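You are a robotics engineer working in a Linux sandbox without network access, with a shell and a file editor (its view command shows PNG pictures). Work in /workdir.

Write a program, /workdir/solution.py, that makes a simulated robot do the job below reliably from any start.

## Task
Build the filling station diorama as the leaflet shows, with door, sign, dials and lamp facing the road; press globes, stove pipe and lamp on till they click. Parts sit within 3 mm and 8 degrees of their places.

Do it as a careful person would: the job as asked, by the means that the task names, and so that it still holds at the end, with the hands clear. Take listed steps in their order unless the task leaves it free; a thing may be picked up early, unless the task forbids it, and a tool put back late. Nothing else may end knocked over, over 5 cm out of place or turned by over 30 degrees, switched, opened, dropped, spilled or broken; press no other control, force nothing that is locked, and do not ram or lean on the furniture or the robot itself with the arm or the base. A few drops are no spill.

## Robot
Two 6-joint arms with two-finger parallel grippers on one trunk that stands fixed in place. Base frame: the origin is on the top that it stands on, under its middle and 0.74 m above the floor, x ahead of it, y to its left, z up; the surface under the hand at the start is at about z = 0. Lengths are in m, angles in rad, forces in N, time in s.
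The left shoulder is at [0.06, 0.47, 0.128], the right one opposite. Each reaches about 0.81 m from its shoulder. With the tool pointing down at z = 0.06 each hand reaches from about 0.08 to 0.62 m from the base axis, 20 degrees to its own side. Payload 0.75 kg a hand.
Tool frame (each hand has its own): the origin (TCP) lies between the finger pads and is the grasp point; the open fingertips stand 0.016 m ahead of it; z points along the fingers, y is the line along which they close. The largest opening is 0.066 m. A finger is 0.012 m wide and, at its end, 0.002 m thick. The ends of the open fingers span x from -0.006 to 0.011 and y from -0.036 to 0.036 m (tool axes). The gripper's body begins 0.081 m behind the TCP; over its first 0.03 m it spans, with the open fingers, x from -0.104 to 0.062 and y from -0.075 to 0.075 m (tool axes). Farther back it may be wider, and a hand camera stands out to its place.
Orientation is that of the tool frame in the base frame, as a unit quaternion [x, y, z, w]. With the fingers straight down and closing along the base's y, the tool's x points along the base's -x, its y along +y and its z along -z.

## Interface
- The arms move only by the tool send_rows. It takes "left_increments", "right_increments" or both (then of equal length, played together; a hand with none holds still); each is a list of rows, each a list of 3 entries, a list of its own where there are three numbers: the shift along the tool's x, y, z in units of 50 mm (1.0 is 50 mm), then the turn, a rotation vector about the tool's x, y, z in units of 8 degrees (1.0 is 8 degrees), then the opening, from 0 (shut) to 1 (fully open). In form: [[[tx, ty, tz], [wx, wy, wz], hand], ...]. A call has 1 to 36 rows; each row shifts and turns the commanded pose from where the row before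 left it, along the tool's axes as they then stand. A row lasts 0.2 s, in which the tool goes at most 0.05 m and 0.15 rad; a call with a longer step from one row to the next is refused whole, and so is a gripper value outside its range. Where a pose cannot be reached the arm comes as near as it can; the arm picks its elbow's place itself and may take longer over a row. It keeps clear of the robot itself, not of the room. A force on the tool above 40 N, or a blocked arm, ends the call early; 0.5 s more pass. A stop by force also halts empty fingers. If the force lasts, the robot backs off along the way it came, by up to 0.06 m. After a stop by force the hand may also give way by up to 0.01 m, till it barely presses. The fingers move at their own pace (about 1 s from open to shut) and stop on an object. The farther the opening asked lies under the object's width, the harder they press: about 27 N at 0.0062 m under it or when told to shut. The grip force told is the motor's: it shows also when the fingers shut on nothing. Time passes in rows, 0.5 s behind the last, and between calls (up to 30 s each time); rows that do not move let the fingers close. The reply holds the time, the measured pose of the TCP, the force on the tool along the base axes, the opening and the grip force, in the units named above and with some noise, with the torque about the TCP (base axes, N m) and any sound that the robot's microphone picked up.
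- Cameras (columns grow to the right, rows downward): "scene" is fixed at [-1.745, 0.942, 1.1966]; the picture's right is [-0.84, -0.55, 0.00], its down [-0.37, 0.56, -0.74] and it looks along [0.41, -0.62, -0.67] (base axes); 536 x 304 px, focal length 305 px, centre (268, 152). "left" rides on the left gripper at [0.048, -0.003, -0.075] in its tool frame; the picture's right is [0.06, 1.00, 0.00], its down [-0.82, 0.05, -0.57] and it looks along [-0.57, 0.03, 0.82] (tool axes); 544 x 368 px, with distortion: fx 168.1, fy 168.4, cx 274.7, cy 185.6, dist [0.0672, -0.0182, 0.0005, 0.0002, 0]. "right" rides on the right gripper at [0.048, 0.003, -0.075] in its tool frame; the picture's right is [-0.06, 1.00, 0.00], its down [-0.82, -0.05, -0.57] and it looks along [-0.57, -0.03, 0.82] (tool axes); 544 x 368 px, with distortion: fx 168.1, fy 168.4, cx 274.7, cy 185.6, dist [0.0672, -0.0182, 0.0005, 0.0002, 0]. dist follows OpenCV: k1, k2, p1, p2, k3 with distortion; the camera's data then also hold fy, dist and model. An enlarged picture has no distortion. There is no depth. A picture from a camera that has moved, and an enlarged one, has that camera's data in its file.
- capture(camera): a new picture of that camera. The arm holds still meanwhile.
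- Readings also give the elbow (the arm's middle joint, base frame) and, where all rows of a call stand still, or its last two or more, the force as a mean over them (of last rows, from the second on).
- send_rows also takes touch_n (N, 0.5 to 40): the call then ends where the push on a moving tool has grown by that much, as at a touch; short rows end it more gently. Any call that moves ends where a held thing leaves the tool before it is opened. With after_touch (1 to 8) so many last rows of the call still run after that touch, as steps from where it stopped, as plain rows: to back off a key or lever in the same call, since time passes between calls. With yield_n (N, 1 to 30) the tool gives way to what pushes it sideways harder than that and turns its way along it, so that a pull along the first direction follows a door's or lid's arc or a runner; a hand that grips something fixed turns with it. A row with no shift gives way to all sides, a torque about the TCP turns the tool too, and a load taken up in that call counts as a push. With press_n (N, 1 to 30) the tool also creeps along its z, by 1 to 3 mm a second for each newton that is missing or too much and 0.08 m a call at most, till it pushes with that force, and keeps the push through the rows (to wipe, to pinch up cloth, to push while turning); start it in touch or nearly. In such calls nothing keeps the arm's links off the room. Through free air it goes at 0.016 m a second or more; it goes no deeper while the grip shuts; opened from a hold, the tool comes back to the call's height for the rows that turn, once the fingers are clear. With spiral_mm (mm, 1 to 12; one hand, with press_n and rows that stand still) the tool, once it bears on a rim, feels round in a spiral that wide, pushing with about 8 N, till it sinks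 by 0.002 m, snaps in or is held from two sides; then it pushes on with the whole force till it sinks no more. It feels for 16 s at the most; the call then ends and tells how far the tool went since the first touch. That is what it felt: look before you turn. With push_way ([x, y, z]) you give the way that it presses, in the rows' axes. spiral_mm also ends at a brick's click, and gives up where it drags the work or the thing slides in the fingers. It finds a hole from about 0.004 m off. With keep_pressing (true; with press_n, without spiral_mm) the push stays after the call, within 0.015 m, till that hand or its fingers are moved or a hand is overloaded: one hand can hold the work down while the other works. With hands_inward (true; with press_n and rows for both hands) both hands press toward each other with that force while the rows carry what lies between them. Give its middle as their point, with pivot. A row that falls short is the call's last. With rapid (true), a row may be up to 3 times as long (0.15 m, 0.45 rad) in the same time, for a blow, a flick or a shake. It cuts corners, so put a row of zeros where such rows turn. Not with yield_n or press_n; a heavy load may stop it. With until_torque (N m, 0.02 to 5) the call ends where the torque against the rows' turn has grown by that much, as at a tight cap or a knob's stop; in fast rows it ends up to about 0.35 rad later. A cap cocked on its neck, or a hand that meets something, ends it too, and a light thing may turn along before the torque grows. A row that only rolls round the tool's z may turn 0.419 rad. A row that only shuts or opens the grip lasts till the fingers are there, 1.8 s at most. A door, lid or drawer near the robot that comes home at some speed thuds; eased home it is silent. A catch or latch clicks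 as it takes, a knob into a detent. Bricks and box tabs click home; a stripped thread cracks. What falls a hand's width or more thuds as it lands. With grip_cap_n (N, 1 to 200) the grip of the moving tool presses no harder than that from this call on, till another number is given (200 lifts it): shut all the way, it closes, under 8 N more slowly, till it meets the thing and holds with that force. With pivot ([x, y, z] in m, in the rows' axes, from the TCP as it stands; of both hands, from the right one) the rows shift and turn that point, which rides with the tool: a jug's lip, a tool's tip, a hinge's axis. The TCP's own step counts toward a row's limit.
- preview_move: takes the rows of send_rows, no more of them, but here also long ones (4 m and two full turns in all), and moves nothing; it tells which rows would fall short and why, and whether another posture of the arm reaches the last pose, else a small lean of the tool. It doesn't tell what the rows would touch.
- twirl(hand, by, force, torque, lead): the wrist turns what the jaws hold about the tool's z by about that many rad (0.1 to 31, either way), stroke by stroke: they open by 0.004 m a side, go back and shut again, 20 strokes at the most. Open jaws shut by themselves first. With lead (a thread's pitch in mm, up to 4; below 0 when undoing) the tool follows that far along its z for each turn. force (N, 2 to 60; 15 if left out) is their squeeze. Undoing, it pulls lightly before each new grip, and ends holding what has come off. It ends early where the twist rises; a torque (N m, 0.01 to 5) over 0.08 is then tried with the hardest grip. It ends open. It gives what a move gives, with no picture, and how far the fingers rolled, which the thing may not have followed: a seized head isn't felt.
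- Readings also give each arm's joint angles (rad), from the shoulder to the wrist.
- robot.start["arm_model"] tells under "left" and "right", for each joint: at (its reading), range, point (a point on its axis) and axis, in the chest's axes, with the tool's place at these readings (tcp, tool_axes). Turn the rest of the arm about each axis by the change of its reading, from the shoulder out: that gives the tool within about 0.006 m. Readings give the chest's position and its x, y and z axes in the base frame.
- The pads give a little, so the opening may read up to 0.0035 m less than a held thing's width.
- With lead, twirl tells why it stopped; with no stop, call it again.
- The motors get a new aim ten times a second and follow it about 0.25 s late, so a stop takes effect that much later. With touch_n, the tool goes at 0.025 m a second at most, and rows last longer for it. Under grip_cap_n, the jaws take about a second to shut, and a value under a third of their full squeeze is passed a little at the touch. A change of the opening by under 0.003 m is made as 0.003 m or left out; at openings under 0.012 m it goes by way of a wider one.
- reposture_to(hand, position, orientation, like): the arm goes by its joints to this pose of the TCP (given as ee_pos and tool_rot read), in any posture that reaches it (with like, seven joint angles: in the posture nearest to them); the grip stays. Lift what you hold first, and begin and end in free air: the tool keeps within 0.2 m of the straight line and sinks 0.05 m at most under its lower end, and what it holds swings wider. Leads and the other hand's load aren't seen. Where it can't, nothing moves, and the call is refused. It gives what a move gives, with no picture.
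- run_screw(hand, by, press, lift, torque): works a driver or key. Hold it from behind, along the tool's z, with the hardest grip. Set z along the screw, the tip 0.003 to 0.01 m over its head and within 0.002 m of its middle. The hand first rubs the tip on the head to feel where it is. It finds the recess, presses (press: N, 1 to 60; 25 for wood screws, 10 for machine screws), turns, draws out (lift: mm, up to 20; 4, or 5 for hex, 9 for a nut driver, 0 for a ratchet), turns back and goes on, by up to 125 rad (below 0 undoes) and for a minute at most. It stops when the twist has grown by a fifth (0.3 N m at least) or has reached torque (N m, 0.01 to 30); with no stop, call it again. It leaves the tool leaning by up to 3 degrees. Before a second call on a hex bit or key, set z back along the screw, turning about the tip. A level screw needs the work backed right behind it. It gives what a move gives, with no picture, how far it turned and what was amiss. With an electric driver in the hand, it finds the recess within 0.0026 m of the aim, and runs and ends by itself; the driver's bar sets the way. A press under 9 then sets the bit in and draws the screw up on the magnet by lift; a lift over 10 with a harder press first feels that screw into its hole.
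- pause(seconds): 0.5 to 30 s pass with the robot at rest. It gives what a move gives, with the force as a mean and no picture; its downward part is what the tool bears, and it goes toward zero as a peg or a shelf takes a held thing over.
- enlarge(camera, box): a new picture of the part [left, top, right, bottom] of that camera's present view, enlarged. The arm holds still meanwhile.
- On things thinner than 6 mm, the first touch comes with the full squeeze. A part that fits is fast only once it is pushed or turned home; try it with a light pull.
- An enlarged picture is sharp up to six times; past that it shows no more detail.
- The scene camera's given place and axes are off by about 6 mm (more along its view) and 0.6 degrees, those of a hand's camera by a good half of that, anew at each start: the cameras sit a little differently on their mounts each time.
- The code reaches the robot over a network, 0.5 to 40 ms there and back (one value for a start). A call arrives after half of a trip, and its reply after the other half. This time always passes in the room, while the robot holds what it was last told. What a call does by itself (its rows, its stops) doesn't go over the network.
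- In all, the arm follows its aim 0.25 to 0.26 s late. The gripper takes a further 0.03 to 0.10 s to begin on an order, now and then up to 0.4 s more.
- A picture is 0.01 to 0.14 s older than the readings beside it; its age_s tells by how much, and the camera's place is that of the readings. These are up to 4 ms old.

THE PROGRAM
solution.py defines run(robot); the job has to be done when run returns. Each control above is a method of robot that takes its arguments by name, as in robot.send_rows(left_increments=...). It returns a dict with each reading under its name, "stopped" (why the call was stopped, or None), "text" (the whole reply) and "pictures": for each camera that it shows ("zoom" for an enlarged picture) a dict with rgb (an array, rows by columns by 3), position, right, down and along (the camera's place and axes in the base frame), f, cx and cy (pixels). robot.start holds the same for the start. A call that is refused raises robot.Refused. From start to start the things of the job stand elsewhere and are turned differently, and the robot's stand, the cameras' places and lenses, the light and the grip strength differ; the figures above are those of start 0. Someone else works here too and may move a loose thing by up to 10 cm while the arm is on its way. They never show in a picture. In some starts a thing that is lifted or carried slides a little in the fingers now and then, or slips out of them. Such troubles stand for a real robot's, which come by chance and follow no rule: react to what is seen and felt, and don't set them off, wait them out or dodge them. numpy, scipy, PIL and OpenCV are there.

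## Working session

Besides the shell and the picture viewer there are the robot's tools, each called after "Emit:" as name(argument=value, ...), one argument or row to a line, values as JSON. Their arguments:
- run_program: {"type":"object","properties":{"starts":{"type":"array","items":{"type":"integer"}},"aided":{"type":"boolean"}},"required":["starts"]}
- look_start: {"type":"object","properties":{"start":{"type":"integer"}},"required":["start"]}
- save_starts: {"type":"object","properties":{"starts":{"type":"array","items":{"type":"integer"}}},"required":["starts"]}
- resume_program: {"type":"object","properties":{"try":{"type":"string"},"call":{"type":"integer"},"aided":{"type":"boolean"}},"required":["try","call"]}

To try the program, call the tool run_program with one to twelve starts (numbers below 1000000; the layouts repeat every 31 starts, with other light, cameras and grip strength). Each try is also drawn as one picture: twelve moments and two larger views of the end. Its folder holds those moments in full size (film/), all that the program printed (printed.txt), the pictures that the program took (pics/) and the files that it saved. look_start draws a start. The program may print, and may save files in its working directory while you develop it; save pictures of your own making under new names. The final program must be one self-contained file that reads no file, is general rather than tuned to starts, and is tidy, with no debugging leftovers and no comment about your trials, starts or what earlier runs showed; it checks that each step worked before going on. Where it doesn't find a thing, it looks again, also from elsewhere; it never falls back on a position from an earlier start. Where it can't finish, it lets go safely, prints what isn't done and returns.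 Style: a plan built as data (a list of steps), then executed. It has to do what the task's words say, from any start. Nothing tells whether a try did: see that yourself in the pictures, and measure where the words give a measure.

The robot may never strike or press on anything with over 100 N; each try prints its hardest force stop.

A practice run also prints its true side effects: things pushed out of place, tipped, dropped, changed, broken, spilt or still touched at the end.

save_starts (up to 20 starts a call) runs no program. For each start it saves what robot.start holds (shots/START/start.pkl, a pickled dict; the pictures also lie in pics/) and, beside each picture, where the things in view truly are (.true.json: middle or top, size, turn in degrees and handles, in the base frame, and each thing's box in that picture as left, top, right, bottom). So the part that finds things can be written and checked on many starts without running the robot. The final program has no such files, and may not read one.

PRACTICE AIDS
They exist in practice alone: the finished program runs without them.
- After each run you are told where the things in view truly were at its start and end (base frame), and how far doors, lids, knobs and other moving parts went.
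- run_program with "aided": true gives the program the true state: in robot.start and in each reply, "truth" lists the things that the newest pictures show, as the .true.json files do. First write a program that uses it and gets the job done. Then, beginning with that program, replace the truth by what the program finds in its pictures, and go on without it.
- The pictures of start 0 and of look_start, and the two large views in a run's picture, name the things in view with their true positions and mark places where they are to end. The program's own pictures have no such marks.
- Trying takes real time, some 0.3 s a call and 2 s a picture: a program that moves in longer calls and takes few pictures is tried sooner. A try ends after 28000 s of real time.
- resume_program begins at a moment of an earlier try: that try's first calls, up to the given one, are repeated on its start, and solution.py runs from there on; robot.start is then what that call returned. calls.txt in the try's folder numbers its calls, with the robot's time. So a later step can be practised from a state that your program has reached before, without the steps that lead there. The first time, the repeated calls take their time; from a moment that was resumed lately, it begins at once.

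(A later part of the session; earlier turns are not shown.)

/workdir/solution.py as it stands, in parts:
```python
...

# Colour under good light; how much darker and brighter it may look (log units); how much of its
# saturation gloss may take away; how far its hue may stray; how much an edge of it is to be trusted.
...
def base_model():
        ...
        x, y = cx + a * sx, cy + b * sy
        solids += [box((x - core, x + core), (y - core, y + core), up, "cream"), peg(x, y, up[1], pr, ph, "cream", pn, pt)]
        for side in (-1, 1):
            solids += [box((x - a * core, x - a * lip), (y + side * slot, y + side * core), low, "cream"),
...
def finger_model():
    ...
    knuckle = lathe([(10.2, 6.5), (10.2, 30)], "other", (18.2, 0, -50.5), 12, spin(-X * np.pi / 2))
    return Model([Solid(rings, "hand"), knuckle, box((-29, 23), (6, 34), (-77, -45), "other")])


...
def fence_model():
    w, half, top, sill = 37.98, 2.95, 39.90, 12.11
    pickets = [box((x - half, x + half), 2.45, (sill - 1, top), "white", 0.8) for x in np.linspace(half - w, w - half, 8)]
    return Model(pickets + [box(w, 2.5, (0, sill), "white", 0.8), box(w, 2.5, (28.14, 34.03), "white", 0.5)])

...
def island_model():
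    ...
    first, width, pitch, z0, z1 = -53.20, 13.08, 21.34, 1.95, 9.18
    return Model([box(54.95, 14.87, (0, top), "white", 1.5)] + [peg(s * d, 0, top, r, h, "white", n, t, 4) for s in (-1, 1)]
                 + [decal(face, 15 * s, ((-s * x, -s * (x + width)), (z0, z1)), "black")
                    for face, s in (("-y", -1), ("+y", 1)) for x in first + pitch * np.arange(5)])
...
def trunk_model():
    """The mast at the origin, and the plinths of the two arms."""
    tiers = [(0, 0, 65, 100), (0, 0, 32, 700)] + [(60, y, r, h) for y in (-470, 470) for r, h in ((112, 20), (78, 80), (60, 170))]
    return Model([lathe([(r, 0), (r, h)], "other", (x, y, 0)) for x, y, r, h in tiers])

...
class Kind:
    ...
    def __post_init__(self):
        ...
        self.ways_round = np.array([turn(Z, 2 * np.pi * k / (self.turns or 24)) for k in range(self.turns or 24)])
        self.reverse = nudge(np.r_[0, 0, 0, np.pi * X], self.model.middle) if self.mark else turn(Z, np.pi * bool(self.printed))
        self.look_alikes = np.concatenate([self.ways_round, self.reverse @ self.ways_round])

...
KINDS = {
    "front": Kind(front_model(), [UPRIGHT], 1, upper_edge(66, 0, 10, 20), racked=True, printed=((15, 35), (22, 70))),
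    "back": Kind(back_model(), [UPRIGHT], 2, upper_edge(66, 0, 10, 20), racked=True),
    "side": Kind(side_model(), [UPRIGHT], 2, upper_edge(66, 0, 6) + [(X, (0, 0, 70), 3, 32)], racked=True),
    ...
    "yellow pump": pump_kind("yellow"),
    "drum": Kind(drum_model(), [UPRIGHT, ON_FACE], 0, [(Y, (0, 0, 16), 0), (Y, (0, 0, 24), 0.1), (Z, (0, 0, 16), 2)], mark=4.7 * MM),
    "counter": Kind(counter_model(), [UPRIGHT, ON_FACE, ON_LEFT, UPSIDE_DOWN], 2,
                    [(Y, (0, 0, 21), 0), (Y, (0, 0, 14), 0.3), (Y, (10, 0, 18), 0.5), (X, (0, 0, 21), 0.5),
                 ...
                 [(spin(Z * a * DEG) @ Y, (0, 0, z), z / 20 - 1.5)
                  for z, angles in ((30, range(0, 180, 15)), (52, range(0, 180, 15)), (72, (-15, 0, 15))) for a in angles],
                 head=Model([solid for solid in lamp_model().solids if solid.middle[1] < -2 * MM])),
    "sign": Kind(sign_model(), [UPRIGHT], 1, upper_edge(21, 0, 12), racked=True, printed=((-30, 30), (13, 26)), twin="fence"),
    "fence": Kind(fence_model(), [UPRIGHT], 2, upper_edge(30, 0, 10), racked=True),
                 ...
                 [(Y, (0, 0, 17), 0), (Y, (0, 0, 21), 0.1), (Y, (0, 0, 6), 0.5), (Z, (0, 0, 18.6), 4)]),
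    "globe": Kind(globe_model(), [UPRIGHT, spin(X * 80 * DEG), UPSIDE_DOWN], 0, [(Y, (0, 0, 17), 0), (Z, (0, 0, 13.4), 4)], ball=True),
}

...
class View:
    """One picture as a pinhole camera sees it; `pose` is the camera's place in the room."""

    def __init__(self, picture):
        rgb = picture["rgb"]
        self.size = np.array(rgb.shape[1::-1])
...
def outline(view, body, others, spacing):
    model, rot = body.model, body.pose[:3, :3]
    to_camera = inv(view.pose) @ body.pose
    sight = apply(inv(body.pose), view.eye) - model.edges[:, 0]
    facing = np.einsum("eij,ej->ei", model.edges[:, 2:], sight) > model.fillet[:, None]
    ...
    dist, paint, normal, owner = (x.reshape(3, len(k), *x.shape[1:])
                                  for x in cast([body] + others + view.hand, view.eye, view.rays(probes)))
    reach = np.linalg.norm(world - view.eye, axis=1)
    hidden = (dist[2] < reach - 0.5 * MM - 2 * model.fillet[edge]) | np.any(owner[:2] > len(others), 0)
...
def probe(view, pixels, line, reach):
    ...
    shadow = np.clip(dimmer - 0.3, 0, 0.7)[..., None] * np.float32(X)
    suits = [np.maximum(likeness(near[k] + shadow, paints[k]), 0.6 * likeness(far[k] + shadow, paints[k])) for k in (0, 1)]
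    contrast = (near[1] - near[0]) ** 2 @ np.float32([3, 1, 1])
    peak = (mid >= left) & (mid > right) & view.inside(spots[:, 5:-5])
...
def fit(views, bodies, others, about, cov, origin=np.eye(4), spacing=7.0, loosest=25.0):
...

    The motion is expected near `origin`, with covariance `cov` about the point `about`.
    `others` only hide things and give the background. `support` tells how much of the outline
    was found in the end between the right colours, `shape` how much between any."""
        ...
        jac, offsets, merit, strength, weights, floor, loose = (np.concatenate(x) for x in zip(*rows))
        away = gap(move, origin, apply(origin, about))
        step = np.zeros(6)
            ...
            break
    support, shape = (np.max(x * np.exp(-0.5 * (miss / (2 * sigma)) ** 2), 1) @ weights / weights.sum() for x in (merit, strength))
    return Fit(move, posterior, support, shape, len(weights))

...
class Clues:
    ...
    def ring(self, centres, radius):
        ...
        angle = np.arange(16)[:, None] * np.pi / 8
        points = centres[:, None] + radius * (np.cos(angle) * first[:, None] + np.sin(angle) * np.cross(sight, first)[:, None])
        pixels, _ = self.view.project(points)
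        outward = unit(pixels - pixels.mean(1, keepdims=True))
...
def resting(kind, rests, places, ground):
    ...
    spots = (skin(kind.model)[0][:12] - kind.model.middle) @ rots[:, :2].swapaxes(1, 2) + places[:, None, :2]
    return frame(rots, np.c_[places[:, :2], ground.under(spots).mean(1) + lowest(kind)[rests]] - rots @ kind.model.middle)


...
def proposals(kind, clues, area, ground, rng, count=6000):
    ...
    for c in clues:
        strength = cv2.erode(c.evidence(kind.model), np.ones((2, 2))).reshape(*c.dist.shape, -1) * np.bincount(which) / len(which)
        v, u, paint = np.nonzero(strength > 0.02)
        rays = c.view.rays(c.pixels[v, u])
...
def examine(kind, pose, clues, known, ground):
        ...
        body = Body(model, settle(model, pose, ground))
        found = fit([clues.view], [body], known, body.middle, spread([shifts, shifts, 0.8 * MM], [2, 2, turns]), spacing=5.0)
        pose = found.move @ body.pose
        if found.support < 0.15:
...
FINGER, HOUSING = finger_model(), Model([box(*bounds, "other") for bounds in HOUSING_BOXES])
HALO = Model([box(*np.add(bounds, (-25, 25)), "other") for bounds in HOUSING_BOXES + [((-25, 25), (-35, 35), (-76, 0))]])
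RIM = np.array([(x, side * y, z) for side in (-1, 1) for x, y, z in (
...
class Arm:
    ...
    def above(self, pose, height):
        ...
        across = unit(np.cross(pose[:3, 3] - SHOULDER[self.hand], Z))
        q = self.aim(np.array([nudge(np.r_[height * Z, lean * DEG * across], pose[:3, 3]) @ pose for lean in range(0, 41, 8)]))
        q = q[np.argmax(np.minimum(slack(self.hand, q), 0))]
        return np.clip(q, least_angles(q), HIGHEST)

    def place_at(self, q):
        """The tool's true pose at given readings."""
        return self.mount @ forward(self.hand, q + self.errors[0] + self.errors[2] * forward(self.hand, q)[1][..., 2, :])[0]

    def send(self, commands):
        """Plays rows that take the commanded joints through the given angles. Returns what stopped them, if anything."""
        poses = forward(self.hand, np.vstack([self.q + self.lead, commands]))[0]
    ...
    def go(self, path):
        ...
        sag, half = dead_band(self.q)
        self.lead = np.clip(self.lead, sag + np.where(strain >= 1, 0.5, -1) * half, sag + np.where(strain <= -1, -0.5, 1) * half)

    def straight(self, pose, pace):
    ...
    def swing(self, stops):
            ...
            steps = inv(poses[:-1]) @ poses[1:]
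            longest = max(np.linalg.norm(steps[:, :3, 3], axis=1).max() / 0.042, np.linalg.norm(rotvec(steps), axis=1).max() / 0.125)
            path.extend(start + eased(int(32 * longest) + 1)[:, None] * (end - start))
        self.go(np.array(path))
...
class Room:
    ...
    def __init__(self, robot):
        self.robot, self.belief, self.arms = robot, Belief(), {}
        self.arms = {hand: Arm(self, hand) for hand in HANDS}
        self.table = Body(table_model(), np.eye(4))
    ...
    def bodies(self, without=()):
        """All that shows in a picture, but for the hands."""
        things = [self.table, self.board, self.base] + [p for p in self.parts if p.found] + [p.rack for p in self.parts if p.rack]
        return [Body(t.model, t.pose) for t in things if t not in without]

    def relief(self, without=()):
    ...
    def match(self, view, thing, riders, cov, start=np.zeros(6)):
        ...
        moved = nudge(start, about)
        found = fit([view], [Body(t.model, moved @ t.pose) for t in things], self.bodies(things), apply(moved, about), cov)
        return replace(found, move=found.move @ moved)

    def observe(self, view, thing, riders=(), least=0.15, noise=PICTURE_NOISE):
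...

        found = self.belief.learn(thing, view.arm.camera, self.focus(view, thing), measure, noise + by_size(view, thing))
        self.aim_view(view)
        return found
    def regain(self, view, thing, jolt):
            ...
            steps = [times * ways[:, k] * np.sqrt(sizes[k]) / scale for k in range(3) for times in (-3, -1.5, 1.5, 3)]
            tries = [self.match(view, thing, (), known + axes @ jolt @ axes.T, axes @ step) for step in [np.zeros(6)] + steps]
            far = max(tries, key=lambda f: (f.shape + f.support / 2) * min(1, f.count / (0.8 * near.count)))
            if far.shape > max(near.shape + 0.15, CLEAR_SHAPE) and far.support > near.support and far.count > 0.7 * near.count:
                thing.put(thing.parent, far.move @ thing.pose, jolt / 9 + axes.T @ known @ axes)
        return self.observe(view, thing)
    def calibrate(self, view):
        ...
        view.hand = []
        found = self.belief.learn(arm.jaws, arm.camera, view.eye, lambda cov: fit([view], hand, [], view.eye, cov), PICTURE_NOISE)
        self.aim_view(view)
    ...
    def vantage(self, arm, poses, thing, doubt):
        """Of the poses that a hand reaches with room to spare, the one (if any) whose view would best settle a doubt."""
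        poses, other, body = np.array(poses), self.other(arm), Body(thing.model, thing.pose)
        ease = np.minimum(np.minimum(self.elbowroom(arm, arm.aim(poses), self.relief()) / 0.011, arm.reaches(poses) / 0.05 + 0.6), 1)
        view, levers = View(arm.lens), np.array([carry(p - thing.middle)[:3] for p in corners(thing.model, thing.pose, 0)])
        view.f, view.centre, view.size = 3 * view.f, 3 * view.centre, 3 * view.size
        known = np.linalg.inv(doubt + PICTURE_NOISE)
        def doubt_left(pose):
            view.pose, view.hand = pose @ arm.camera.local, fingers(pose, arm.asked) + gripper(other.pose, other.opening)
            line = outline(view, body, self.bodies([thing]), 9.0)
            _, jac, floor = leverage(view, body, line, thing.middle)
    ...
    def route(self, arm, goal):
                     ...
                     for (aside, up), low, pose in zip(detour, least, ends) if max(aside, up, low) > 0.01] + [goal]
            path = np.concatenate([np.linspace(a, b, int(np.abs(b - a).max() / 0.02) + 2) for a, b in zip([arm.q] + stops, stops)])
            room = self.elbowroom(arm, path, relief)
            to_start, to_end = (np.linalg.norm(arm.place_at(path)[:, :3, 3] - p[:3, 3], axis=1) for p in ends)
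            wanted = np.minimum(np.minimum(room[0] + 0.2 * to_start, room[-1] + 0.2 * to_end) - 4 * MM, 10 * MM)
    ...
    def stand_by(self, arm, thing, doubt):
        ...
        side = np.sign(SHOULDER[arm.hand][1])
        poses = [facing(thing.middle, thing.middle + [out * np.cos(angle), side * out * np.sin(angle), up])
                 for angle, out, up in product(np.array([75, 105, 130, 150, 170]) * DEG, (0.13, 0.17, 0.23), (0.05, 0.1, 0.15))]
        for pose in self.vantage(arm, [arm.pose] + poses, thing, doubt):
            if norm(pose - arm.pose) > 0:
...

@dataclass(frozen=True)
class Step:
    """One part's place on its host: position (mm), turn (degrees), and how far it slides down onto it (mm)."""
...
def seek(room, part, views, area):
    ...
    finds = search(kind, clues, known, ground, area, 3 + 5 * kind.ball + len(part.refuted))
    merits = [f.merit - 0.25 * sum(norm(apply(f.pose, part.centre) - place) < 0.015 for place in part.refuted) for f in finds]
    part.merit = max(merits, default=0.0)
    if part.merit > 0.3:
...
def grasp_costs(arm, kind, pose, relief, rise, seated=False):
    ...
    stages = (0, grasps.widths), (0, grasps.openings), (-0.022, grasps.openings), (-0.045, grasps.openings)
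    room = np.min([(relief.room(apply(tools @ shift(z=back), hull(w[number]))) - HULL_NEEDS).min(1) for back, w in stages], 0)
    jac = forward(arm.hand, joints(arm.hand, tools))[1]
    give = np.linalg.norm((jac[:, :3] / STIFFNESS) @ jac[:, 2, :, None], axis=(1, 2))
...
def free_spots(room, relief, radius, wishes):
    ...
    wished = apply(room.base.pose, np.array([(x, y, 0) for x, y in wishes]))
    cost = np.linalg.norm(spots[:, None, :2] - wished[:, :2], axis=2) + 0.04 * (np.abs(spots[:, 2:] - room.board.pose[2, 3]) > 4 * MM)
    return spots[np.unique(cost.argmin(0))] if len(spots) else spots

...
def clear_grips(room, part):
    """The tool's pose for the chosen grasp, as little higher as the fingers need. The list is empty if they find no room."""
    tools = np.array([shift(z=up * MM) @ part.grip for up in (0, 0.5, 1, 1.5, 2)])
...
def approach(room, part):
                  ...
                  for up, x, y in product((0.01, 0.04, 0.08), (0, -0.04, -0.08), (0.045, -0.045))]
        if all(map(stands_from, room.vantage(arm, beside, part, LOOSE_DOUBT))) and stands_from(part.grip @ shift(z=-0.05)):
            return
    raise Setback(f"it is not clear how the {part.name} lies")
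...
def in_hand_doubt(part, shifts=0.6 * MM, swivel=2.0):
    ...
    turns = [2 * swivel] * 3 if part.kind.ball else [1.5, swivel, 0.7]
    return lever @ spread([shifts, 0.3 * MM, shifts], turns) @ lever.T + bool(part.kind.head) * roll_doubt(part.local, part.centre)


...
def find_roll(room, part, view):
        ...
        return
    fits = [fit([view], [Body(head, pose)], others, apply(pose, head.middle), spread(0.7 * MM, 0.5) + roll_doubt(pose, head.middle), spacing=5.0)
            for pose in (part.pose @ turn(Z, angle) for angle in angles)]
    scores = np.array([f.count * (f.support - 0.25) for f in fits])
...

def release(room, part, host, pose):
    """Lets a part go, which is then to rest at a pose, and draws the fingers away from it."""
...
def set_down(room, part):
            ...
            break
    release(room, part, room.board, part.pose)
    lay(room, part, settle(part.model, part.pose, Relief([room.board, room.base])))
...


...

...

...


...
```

```bash
cd /workdir && cat > t68.py <<'E'
import ast,re,collections
s=open('solution.py').read(); t=ast.parse(s)
names=collections.Counter(re.findall(r"[A-Za-z_][A-Za-z_0-9]*",s))
for n in ast.walk(t):
    if isinstance(n,(ast.FunctionDef,ast.ClassDef)) and names[n.name]==1 and not n.name.startswith('__'): print('unused def',n.name)
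    if isinstance(n,ast.Name) and isinstance(n.ctx,ast.Store) and names[n.id]==1: print('unused name',n.id,n.lineno)
    if isinstance(n,ast.Attribute) and isinstance(n.ctx,ast.Store) and names[n.attr]==1: print('unused attr',n.attr)
    if isinstance(n,ast.FunctionDef):
        used={x.id for x in ast.walk(n) if isinstance(x,ast.Name) and isinstance(x.ctx,ast.Load)}
        for a in n.args.args:
            if a.arg not in used and a.arg!='self': print('unused arg',n.name,a.arg)
        for x in ast.walk(n):
            if isinstance(x,ast.Name) and isinstance(x.ctx,ast.Store) and x.id not in used and x.id!='_': print('unused local',n.name,x.id)
    if isinstance(n,(ast.Import,ast.ImportFrom)):
        for a in n.names:
            if names[a.asname or a.name]==1: print('unused import',a.name)
E
python t68.py; grep -nE "\.rgb|\.oriented|origin=|loosest|\.margin|\.shape\b.*Find|horizon" solution.py | cut -c1-140; for f in src/*.py; do sed 's/§//g' $f | awk -v f=$f 'length>120 {print f":"NR":"length}'; done | tr '\n' ' '; cat debug.py | head -60
```

```text
unused local outline rot
unused arg release room
unused def run
243:def clearance(bodies, points, horizon=0.03):
244:    """For each point the distance to the nearest body, capped at `horizon`."""
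245:    out = np.full(len(points), horizon)
249:        if norm(body.middle - centre) > extent + body.model.radius + horizon:
252:        close = np.flatnonzero(np.all((local > body.model.low - horizon) & (local < body.model.high + horizon), 1))
579:        self.rgb = rgb
581:        self.margin = 3
585:        self.arm, self.hand, self.oriented = None, [], False
600:        edge = self.margin + margin
610:        u, v = np.meshgrid(*(np.arange(self.margin, n - self.margin, step, dtype=float) for n in self.size))
726:def fit(views, bodies, others, about, cov, origin=np.eye(4), spacing=7.0, loosest=25.0):
742:            loose = np.minimum(np.sqrt(np.sum((jac @ doubt) * jac, 1)), loosest)
1697:        view.oriented = found.support > 0
2383:        seat_shows = view.oriented if part.host is room.base else room.observe(view, part.host).support > 0
src/20_models.py:40:123 src/20_models.py:48:129 src/20_models.py:99:122 src/20_models.py:123:124 src/20_models.py:184:130 src/25_kit.py:40:128 src/25_kit.py:66:133 src/25_kit.py:74:123 src/25_kit.py:76:126 src/25_kit.py:80:135 src/30_vision.py:139:123 src/30_vision.py:205:131 src/35_detect.py:141:127 src/35_detect.py:169:122 src/35_detect.py:220:130 src/35_detect.py:294:125 src/40_kin.py:16:121 src/50_arm.py:91:127 src/50_arm.py:97:124 src/50_arm.py:100:121 src/50_arm.py:132:129 src/50_arm.py:170:133 src/55_room.py:62:130 src/55_room.py:109:123 src/55_room.py:120:121 src/55_room.py:133:126 src/55_room.py:135:127 src/55_room.py:143:130 src/55_room.py:186:121 src/55_room.py:188:133 src/55_room.py:189:123 src/55_room.py:194:121 src/55_room.py:211:131 src/55_room.py:253:128 src/60_survey.py:111:126 src/65_grasp.py:65:126 src/65_grasp.py:84:134 src/70_handle.py:52:125 src/70_handle.py:75:123 src/70_handle.py:122:131 src/70_handle.py:136:145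 src/75_insert.py:26:129 src/75_insert.py:75:142 src/75_insert.py:82:152 src/75_insert.py:135:132 import pickle as _pickle, time as _time, os as _os, sys as _sys, io as _io
np.set_printoptions(precision=2,suppress=True,linewidth=200)
U6=np.r_[[1000]*3,[180/np.pi]*3]
_print=print; _out=open('dbg.txt','a')
def print(*a,**k): _print(*a,**k,file=_out,flush=True)
class Recorder:
    def __init__(s,robot,n=0):
        s.r,s.start,s.Refused,s.n=robot,robot.start,robot.Refused,n; s.f=open('log.pkl','wb'); s.spent={}; s.last=robot.start
        s.note('start',dict(robot.start))
    def note(s,*a): _pickle.dump((s.n,)+a,s.f); s.f.flush()
    def __getattr__(s,name):
        if name.startswith('__'): raise AttributeError(name)
        def call(**kw):
            t=_time.time(); s.n+=1
            reply=getattr(s.r,name)(**kw); e=s.spent.setdefault(name,[0,0]); e[0]+=1; e[1]+=_time.time()-t
            s.note('call',name,kw,dict(reply)); s.last={**s.last,**reply}
            if reply.get('stopped'): print('   STOPPED',s.n,name,reply['stopped'])
            if name=='send_rows' and any(w in reply['text'] for w in('ound','click','thud','hear')): print('   SOUND',s.n,reply.get('heard'))
            return reply
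        return call
def _wrap(cls,name):
    def deco(f):
        old=getattr(cls,name); setattr(cls,name,lambda *a,**k:f(old,*a,**k)); return f
    return deco
def _name(room,t): return 'base' if t is room.base else 'board' if t is room.board else getattr(t,'name','?')
VERBOSE=[1]
@_wrap(Room,'observe')
def _(old,room,view,thing,*a,**k):
    f=old(room,view,thing,*a,**k); about=view.arm.pose[:3,3] if thing in(room.base,room.board) else thing.middle
    if not hasattr(view,'n'): view.n=room.robot.n
    if VERBOSE[0]: print('    obs',view.n,view.arm.hand[0],'f%d'%view.f,_name(room,thing),'sup %.2f sh %.2f n %d'%(f.support,f.shape,f.count),'step',(gap(f.move,np.eye(4),about)*U6).round(1))
    room.robot.note('view',view.n,view.arm.hand,view.pose,view.arm.pose,view.arm.opening,view.gain,{'board':room.board.pose,'base':room.base.pose,**{p.name:p.pose for p in room.parts if p.found}},_name(room,thing),f.support)
    return f
def _t(room): return '%d t%.0f'%(room.robot.n,room.robot.last['time'])
def _desc(T): return 'tilt %2.0f az %4.0f cam %s'%(np.degrees(np.arccos(-T[2,2])),np.degrees(np.arctan2(T[1,2],T[0,2])),'up' if T[2,0]>0 else 'lo')
def _wrapf(name):
    def deco(f):
        old=globals()[name]; globals()[name]=lambda *a,**k:f(old,*a,**k); return f
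    return deco
@_wrapf('plan_move')
def _(old,room,part,*a,**k):
    m=old(room,part,*a,**k); g=grasps_of(part.kind)
    print('  plan',_t(room),part.name,m.arm.hand,'%.1f'%m.cost,_desc(part.pose@m.grasp),'>',_desc(m.goal@m.grasp),'final' if m.final else 'station',(apply(m.grasp,g.contacts[m.number])*1e3).round(),'w%.0f d%.0f'%(g.widths[m.number]*1e3,g.contacts[m.number][2]*1e3),'SKEW' if norm(m.skew-np.eye(4))>1e-9 else ''); return m
@_wrapf('search')
def _(old,kind,*a,**k):
    F=old(kind,*a,**k)
    print('  search',_cur[0],' | '.join(f'{(apply(f.pose,kind.model.middle)*1e3).round()} up{f.pose[2,2]:.1f} e{f.edges:.2f} c{f.colour:.2f}' for f in F)); return F
_cur=['']; _ex=[]
@_wrapf('setting')
def _(old,room,part): _cur[0]='%d %s'%(room.robot.n,part.name); return old(room,part)
@_wrapf('examine')
def _(old,kind,pose,clues,*a,**k):
    f=old(kind,pose,clues,*a,**k)
    if _sys._getframe(2).f_code.co_name in('confirm','<listcomp>'): _ex.append('%.2f/%.2f/%.2f'%(f.edges,f.colour,f.shape))
    return f
@_wrapf('confirm')
def _(old,room,part,views):
    _ex.clear(); p=part.pose
    try: r=old(room,part,views); return r
    finally: print('  confirm',_t(room),part.name,' '.join(_ex),'moved',(gap(part.pose,p,part.middle)*U6).round(1))
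```

```bash
cd /workdir && python build.py >/dev/null && cp solution.py /tmp/before.py && cat > t69.py <<'E'
from ed import *
def w(f,old,new): sub(f,old,new)
w('20','''    solids += [peg(31.95§, 46.20§, top, 3.91§, 7.93§, "white", 1.92§, 0.75§), peg(118.01§''','''    solids += [peg(31.95§, 46.20§, top, 3.91§, 7.93§, "white", 1.92§, 0.75§),
               peg(118.01§''')
w('20','''(y - core, y + core), up, "cream"), peg(''','''(y - core, y + core), up, "cream"),
                   peg(''')
w('20','''"white", 0.8) for x in np.linspace(half - w''','''"white", 0.8)
               for x in np.linspace(half - w''')
w('20','''"white", 1.5)] + [peg(s * d''','''"white", 1.5)]
                 + [peg(s * d''')
w('20','''(0, 0, 32, 700)] + [(60, y, r, h)''','''(0, 0, 32, 700)]
    tiers += [(60, y, r, h)''')
w('25','''        self.reverse = nudge(np.r_[0, 0, 0, np.pi * X], self.model.middle) if self.mark else turn(Z, np.pi * bool(self.printed))
''','''        upended = nudge(np.r_[0, 0, 0, np.pi * X], self.model.middle)
        self.reverse = upended if self.mark else turn(Z, np.pi * bool(self.printed))
''')
w('25','''[UPRIGHT, ON_FACE], 0, [(Y, (0, 0, 16), 0)''','''[UPRIGHT, ON_FACE], 0,
                 [(Y, (0, 0, 16), 0)''')
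w('25','''(72, (-15, 0, 15))) for a in angles],''','''(72, (-15, 0, 15)))
                  for a in angles],''')
w('25','''racked=True, printed=((-30, 30)''','''racked=True,
                 printed=((-30, 30)''')
w('25','''UPSIDE_DOWN], 0, [(Y, (0, 0, 17), 0)''','''UPSIDE_DOWN], 0,
                  [(Y, (0, 0, 17), 0)''')
w('30','''likeness(far[k] + shadow, paints[k])) for k in (0, 1)]''','''likeness(far[k] + shadow, paints[k]))
             for k in (0, 1)]''')
w('30','''@ weights / weights.sum() for x in (merit, strength))''','''@ weights / weights.sum()
                      for x in (merit, strength))''')
w('30','''    model, rot = body.model, body.pose[:3, :3]
    to_camera = inv(view.pose) @ body.pose
''','''    model, to_camera = body.model, inv(view.pose) @ body.pose
''')
w('30','''        self.rgb = rgb
''','')
w('30','''        self.margin = 3
''','')
w('30','''camera's place in the room."""

''','''camera's place in the room."""
    BORDER = 3

''')
w('30','edge = self.margin + margin','edge = self.BORDER + margin')
w('30','np.arange(self.margin, n - self.margin,','np.arange(self.BORDER, n - self.BORDER,')
w('30','cov, origin=np.eye(4), spacing=7.0, loosest=25.0):','cov, spacing=7.0):')
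w('30','''    The motion is expected near `origin`, with covariance `cov` about the point `about`.
''','''    The motion is expected to be small, with covariance `cov` about the point `about`.
''')
w('30','(jac @ doubt) * jac, 1)), loosest)','(jac @ doubt) * jac, 1)), 25.0)')
w('30','away = gap(move, origin, apply(origin, about))','away = gap(move, np.eye(4), about)')
w('35','''        points = centres[:, None] + radius * (np.cos(angle) * first[:, None] + np.sin(angle) * np.cross(sight, first)[:, None])
''','''        second = np.cross(sight, first)
        points = centres[:, None] + radius * (np.cos(angle) * first[:, None] + np.sin(angle) * second[:, None])
''')
w('35','''    return frame(rots, np.c_[places[:, :2], ground.under(spots).mean(1) + lowest(kind)[rests]] - rots @ kind.model.middle)
''','''    heights = ground.under(spots).mean(1) + lowest(kind)[rests]
    return frame(rots, np.c_[places[:, :2], heights] - rots @ kind.model.middle)
''')
w('35','''        strength = cv2.erode(c.evidence(kind.model), np.ones((2, 2))).reshape(*c.dist.shape, -1) * np.bincount(which) / len(which)
''','''        evidence = cv2.erode(c.evidence(kind.model), np.ones((2, 2))).reshape(*c.dist.shape, -1)
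        strength = evidence * np.bincount(which) / len(which)
''')
w('35','''        found = fit([clues.view], [body], known, body.middle, spread([shifts, shifts, 0.8 * MM], [2, 2, turns]), spacing=5.0)
''','''        doubt = spread([shifts, shifts, 0.8 * MM], [2, 2, turns])
        found = fit([clues.view], [body], known, body.middle, doubt, spacing=5.0)
''')
w('40','''"other") for bounds in HOUSING_BOXES + [((-25''','''"other")
              for bounds in HOUSING_BOXES + [((-25''')
w('50','''        q = self.aim(np.array([nudge(np.r_[height * Z, lean * DEG * across], pose[:3, 3]) @ pose for lean in range(0, 41, 8)]))
''','''        q = self.aim(np.array([nudge(np.r_[height * Z, lean * DEG * across], pose[:3, 3]) @ pose
                               for lean in range(0, 41, 8)]))
''')
w('50','''        return self.mount @ forward(self.hand, q + self.errors[0] + self.errors[2] * forward(self.hand, q)[1][..., 2, :])[0]
''','''        lever = forward(self.hand, q)[1][..., 2, :]
        return self.mount @ forward(self.hand, q + self.errors[0] + self.errors[2] * lever)[0]
''')
w('50','''"""Plays rows that take the commanded joints through the given angles. Returns what stopped them, if anything."""''','''"""Plays rows that take the commanded joints through the given angles. Returns what stopped them, if any."""''')
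w('50','''        self.lead = np.clip(self.lead, sag + np.where(strain >= 1, 0.5, -1) * half, sag + np.where(strain <= -1, -0.5, 1) * half)
''','''        low, high = np.where(strain >= 1, 0.5, -1), np.where(strain <= -1, -0.5, 1)
        self.lead = np.clip(self.lead, sag + low * half, sag + high * half)
''')
w('50','''.max() / 0.042, np.linalg.norm(rotvec''','''.max() / 0.042,
                          np.linalg.norm(rotvec''')
w('55','''        things = [self.table, self.board, self.base] + [p for p in self.parts if p.found] + [p.rack for p in self.parts if p.rack]
''','''        things = [self.table, self.board, self.base] + [p for p in self.parts if p.found]
        things += [p.rack for p in self.parts if p.rack]
''')
w('55','''        found = fit([view], [Body(t.model, moved @ t.pose) for t in things], self.bodies(things), apply(moved, about), cov)
''','''        bodies = [Body(t.model, moved @ t.pose) for t in things]
        found = fit([view], bodies, self.bodies(things), apply(moved, about), cov)
''')
w('55','''        found = self.belief.learn(thing, view.arm.camera, self.focus(view, thing), measure, noise + by_size(view, thing))
''','''        noise = noise + by_size(view, thing)
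        found = self.belief.learn(thing, view.arm.camera, self.focus(view, thing), measure, noise)
''')
w('55','''axes @ step) for step in [np.zeros(6)] + steps]''','''axes @ step)
                     for step in [np.zeros(6)] + steps]''')
w('55','''            if far.shape > max(near.shape + 0.15, CLEAR_SHAPE) and far.support > near.support and far.count > 0.7 * near.count:
''','''            clearer = far.shape > max(near.shape + 0.15, CLEAR_SHAPE) and far.support > near.support
            if clearer and far.count > 0.7 * near.count:
''')
w('55','''view.eye, lambda cov: fit([view], hand''','''view.eye,
                                  lambda cov: fit([view], hand''')
w('55','''"""Of the poses that a hand reaches with room to spare, the one (if any) whose view would best settle a doubt."""''','''"""Of the poses that a hand reaches with room to spare, the one (if any) whose view best settles a doubt."""''')
w('55','''        ease = np.minimum(np.minimum(self.elbowroom(arm, arm.aim(poses), self.relief()) / 0.011, arm.reaches(poses) / 0.05 + 0.6), 1)
        view, levers = View(arm.lens), np.array([carry(p - thing.middle)[:3] for p in corners(thing.model, thing.pose, 0)])
''','''        room = self.elbowroom(arm, arm.aim(poses), self.relief())
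        ease = np.minimum(np.minimum(room / 0.011, arm.reaches(poses) / 0.05 + 0.6), 1)
        levers = np.array([carry(p - thing.middle)[:3] for p in corners(thing.model, thing.pose, 0)])
        view = View(arm.lens)
''')
w('55','''            view.pose, view.hand = pose @ arm.camera.local, fingers(pose, arm.asked) + gripper(other.pose, other.opening)
''','''            view.pose = pose @ arm.camera.local
            view.hand = fingers(pose, arm.asked) + gripper(other.pose, other.opening)
''')
w('55','''            path = np.concatenate([np.linspace(a, b, int(np.abs(b - a).max() / 0.02) + 2) for a, b in zip([arm.q] + stops, stops)])
''','''            path = np.concatenate([np.linspace(a, b, int(np.abs(b - a).max() / 0.02) + 2)
                                   for a, b in zip([arm.q] + stops, stops)])
''')
w('55','''        poses = [facing(thing.middle, thing.middle + [out * np.cos(angle), side * out * np.sin(angle), up])
                 for angle, out, up in product(np.array([75, 105, 130, 150, 170]) * DEG, (0.13, 0.17, 0.23), (0.05, 0.1, 0.15))]
''','''        angles = np.array([75, 105, 130, 150, 170]) * DEG
        poses = [facing(thing.middle, thing.middle + [out * np.cos(angle), side * out * np.sin(angle), up])
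                 for angle, out, up in product(angles, (0.13, 0.17, 0.23), (0.05, 0.1, 0.15))]
''')
w('55','''        self.robot, self.belief, self.arms = robot, Belief(), {}
''','''        self.robot, self.belief = robot, Belief()
''')
w('60','''< 0.015 for place in part.refuted) for f in finds]''','''< 0.015 for place in part.refuted)
              for f in finds]''')
w('65','''- HULL_NEEDS).min(1) for back, w in stages], 0)''','''- HULL_NEEDS).min(1)
                   for back, w in stages], 0)''')
w('65','''    cost = np.linalg.norm(spots[:, None, :2] - wished[:, :2], axis=2) + 0.04 * (np.abs(spots[:, 2:] - room.board.pose[2, 3]) > 4 * MM)
''','''    off_board = np.abs(spots[:, 2:] - room.board.pose[2, 3]) > 4 * MM
    cost = np.linalg.norm(spots[:, None, :2] - wished[:, :2], axis=2) + 0.04 * off_board
''')
w('70','''"""The tool's pose for the chosen grasp, as little higher as the fingers need. The list is empty if they find no room."""''','''"""The tool's pose for the chosen grasp, as little higher as the fingers need; none if they find no room."""''')
w('70','''        if all(map(stands_from, room.vantage(arm, beside, part, LOOSE_DOUBT))) and stands_from(part.grip @ shift(z=-0.05)):
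''','''        stands = all(map(stands_from, room.vantage(arm, beside, part, LOOSE_DOUBT)))
        if stands and stands_from(part.grip @ shift(z=-0.05)):
''')
w('70','''    return lever @ spread([shifts, 0.3 * MM, shifts], turns) @ lever.T + bool(part.kind.head) * roll_doubt(part.local, part.centre)
''','''    roll = bool(part.kind.head) * roll_doubt(part.local, part.centre)
    return lever @ spread([shifts, 0.3 * MM, shifts], turns) @ lever.T + roll
''')
w('70','''apply(pose, head.middle), spread(0.7 * MM, 0.5)''','''apply(pose, head.middle),
                spread(0.7 * MM, 0.5)''')
w('70','def release(room, part, host, pose):','def release(part, host, pose):')
w('70','release(room, part, room.board, part.pose)','release(part, room.board, part.pose)')
w('75','release(room, part, part.host, part.seat)','release(part, part.host, part.seat)')
w('75','''        return gap(inv(self.part.seat) @ self.part.pose, self.way_round, np.zeros(3)) * [1, 1, 1, 1, 1, self.part.kind.turns > 0]
''','''        step = gap(inv(self.part.seat) @ self.part.pose, self.way_round, np.zeros(3))
        return step * [1, 1, 1, 1, 1, self.part.kind.turns > 0]
''')
w('75','''        offset = self.offset
        return offset[2] < self.depth - 2 * MM and norm(offset[:2]) < 2.4 * MM and norm(offset[3:5]) < (2.5 + 4 * self.part.step.clicks) * DEG
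''','''        offset, most_tilt = self.offset, (6.5 if self.part.step.clicks else 2.5) * DEG
        return offset[2] < self.depth - 2 * MM and norm(offset[:2]) < 2.4 * MM and norm(offset[3:5]) < most_tilt
''')
w('75','''        arm = self.arm
        for stretch in''','''        arm, bottom = self.arm, self.slide - (1.5 if self.part.step.clicks else 3) * MM
        for stretch in''')
w('75','''self.slide - (3 - 1.5 * self.part.step.clicks) * MM), before''','''bottom), before''')
w('75','''self.slide + (2.0 + self.part.step.clicks) * MM''','''self.slide + (3 if self.part.step.clicks else 2) * MM''')
w('75','''            found = room.observe(view, part) if part.step.clicks else room.regain(view, part, spread([2 * MM, 2 * MM, 4 * MM], 4.0))
''','''            found = room.observe(view, part) if part.step.clicks else room.regain(view, part, SEATING_DOUBT)
''')
w('75','''LONG_SLIDE = 0.02
''','''SEATING_DOUBT = spread([2 * MM, 2 * MM, 4 * MM], 4.0)
LONG_SLIDE = 0.02
''')
E
python t69.py; python build.py; awk 'length>120 {print NR": "$0}' solution.py; python t68.py; grep -n "origin=\|loosest\|release(\|\.rgb\b" debug.py x6.py rv2.py dev.py| head; grep -n "^$" -A2 solution.py | python -c "
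import re
s=open('solution.py').read()
print([s[:m.start()].count('\n') for m in re.finditer(r'\n\n\n\n+',s)]); print([ (s[:m.start()].count('\n'),m[0][:30]) for m in re.finditer(r'[^\n]\n\n?# ------',s)])"
```

```text
2644 lines
unused def run
dev.py:11:    if im is None: im=cv2.resize(view.rgb[...,::-1],None,fx=scale,fy=scale,interpolation=cv2.INTER_CUBIC)
dev.py:23:    im=cv2.remap(view.rgb[...,::-1].copy(),p.astype(np.float32),None,cv2.INTER_CUBIC)
[21, 292, 793]
[(569, '}\n\n# ------'), (1162, '0\n\n# ------')]
```

```bash
cd /workdir && sed -i 's/view\.rgb\[\.\.\.,::-1\]/view.soft.astype(np.uint8)[...,::-1]/' dev.py && python - <<'E'
import glob,re
for f in sorted(glob.glob('src/*.py')):
    s=open(f).read().strip('\n')+'\n'
    if not f.endswith('00_head.py'): s='\n\n'+s
    s=re.sub(r'\n{4,}','\n\n\n',s)
    open(f,'w').write(s)
from ed import *
sub('05','''# Colour under good light;''','''# ---------------------------------------------------------------- paints

# Colour under good light;''')
sub('90','''        print(f"Setback: {setback}.")
    stand_clear(room)
    missing = [part.name for part in room.parts if not part.placed]
    print(f"Not done: {', '.join(missing)}." if missing else "The filling station is built.")
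''','''        print(f"Setback: {setback}.")
    finally:
        stand_clear(room)
        missing = [part.name for part in room.parts if not part.placed]
        print(f"Not done: {', '.join(missing)}." if missing else "The filling station is built.")
''')
E
python build.py && grep -n "^# ---" solution.py && grep -rn "\.rgb\b" rv2.py rv.py st.py | head -3; sed -n '/^class Step/,/^class Part/p' solution.py | head -20; python -c "
import solution" && echo ok
```

```text
2646 lines
25:# ---------------------------------------------------------------- paints
84:# ---------------------------------------------------------------- poses (4 x 4 matrices)
151:# ---------------------------------------------------------------- convex solids and bodies
297:# ---------------------------------------------------------------- the kit, in mm
573:# ---------------------------------------------------------------- pictures and edge fitting
798:# ---------------------------------------------------------------- the lie of the land
874:# ---------------------------------------------------------------- finding loose parts
1123:# ---------------------------------------------------------------- telling look-alike sides apart
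1166:# ---------------------------------------------------------------- the arms' build
1297:# ---------------------------------------------------------------- what is believed, and how firmly
1373:# ---------------------------------------------------------------- moving an arm
1562:# ---------------------------------------------------------------- the room: looking and finding a way
1877:# ---------------------------------------------------------------- finding the base and the parts
2028:# ---------------------------------------------------------------- choosing grasps and regrasps
2186:# ---------------------------------------------------------------- taking a part and putting it down
2390:# ---------------------------------------------------------------- putting a part in its place
2546:# ---------------------------------------------------------------- carrying out a step
2609:# ---------------------------------------------------------------- the job, in the leaflet's order
class Step:
    """One part's place on its host: position (mm), turn (degrees), and how far it slides down onto it (mm)."""
    name: str
    kind: str
    host: str
    at: tuple
    depth: float
    turn: float = 0.0
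    clicks: bool = False


def lose(part, reason):
    part.found, part.rack = False, None
    raise Setback(f"the {part.name} {reason}")


class Part(Thing):
ok
```

```bash
cd /workdir && python - <<'E'
from ed import *
sub('58','''@dataclass(frozen=True)
class Step:''','''# ---------------------------------------------------------------- steps and their parts

@dataclass(frozen=True)
class Step:''')
E
python build.py && cp solution.py final_a.py && grep -nE "§|debug|TODO|start [0-9]|open\(" solution.py
```

```text
2648 lines
```

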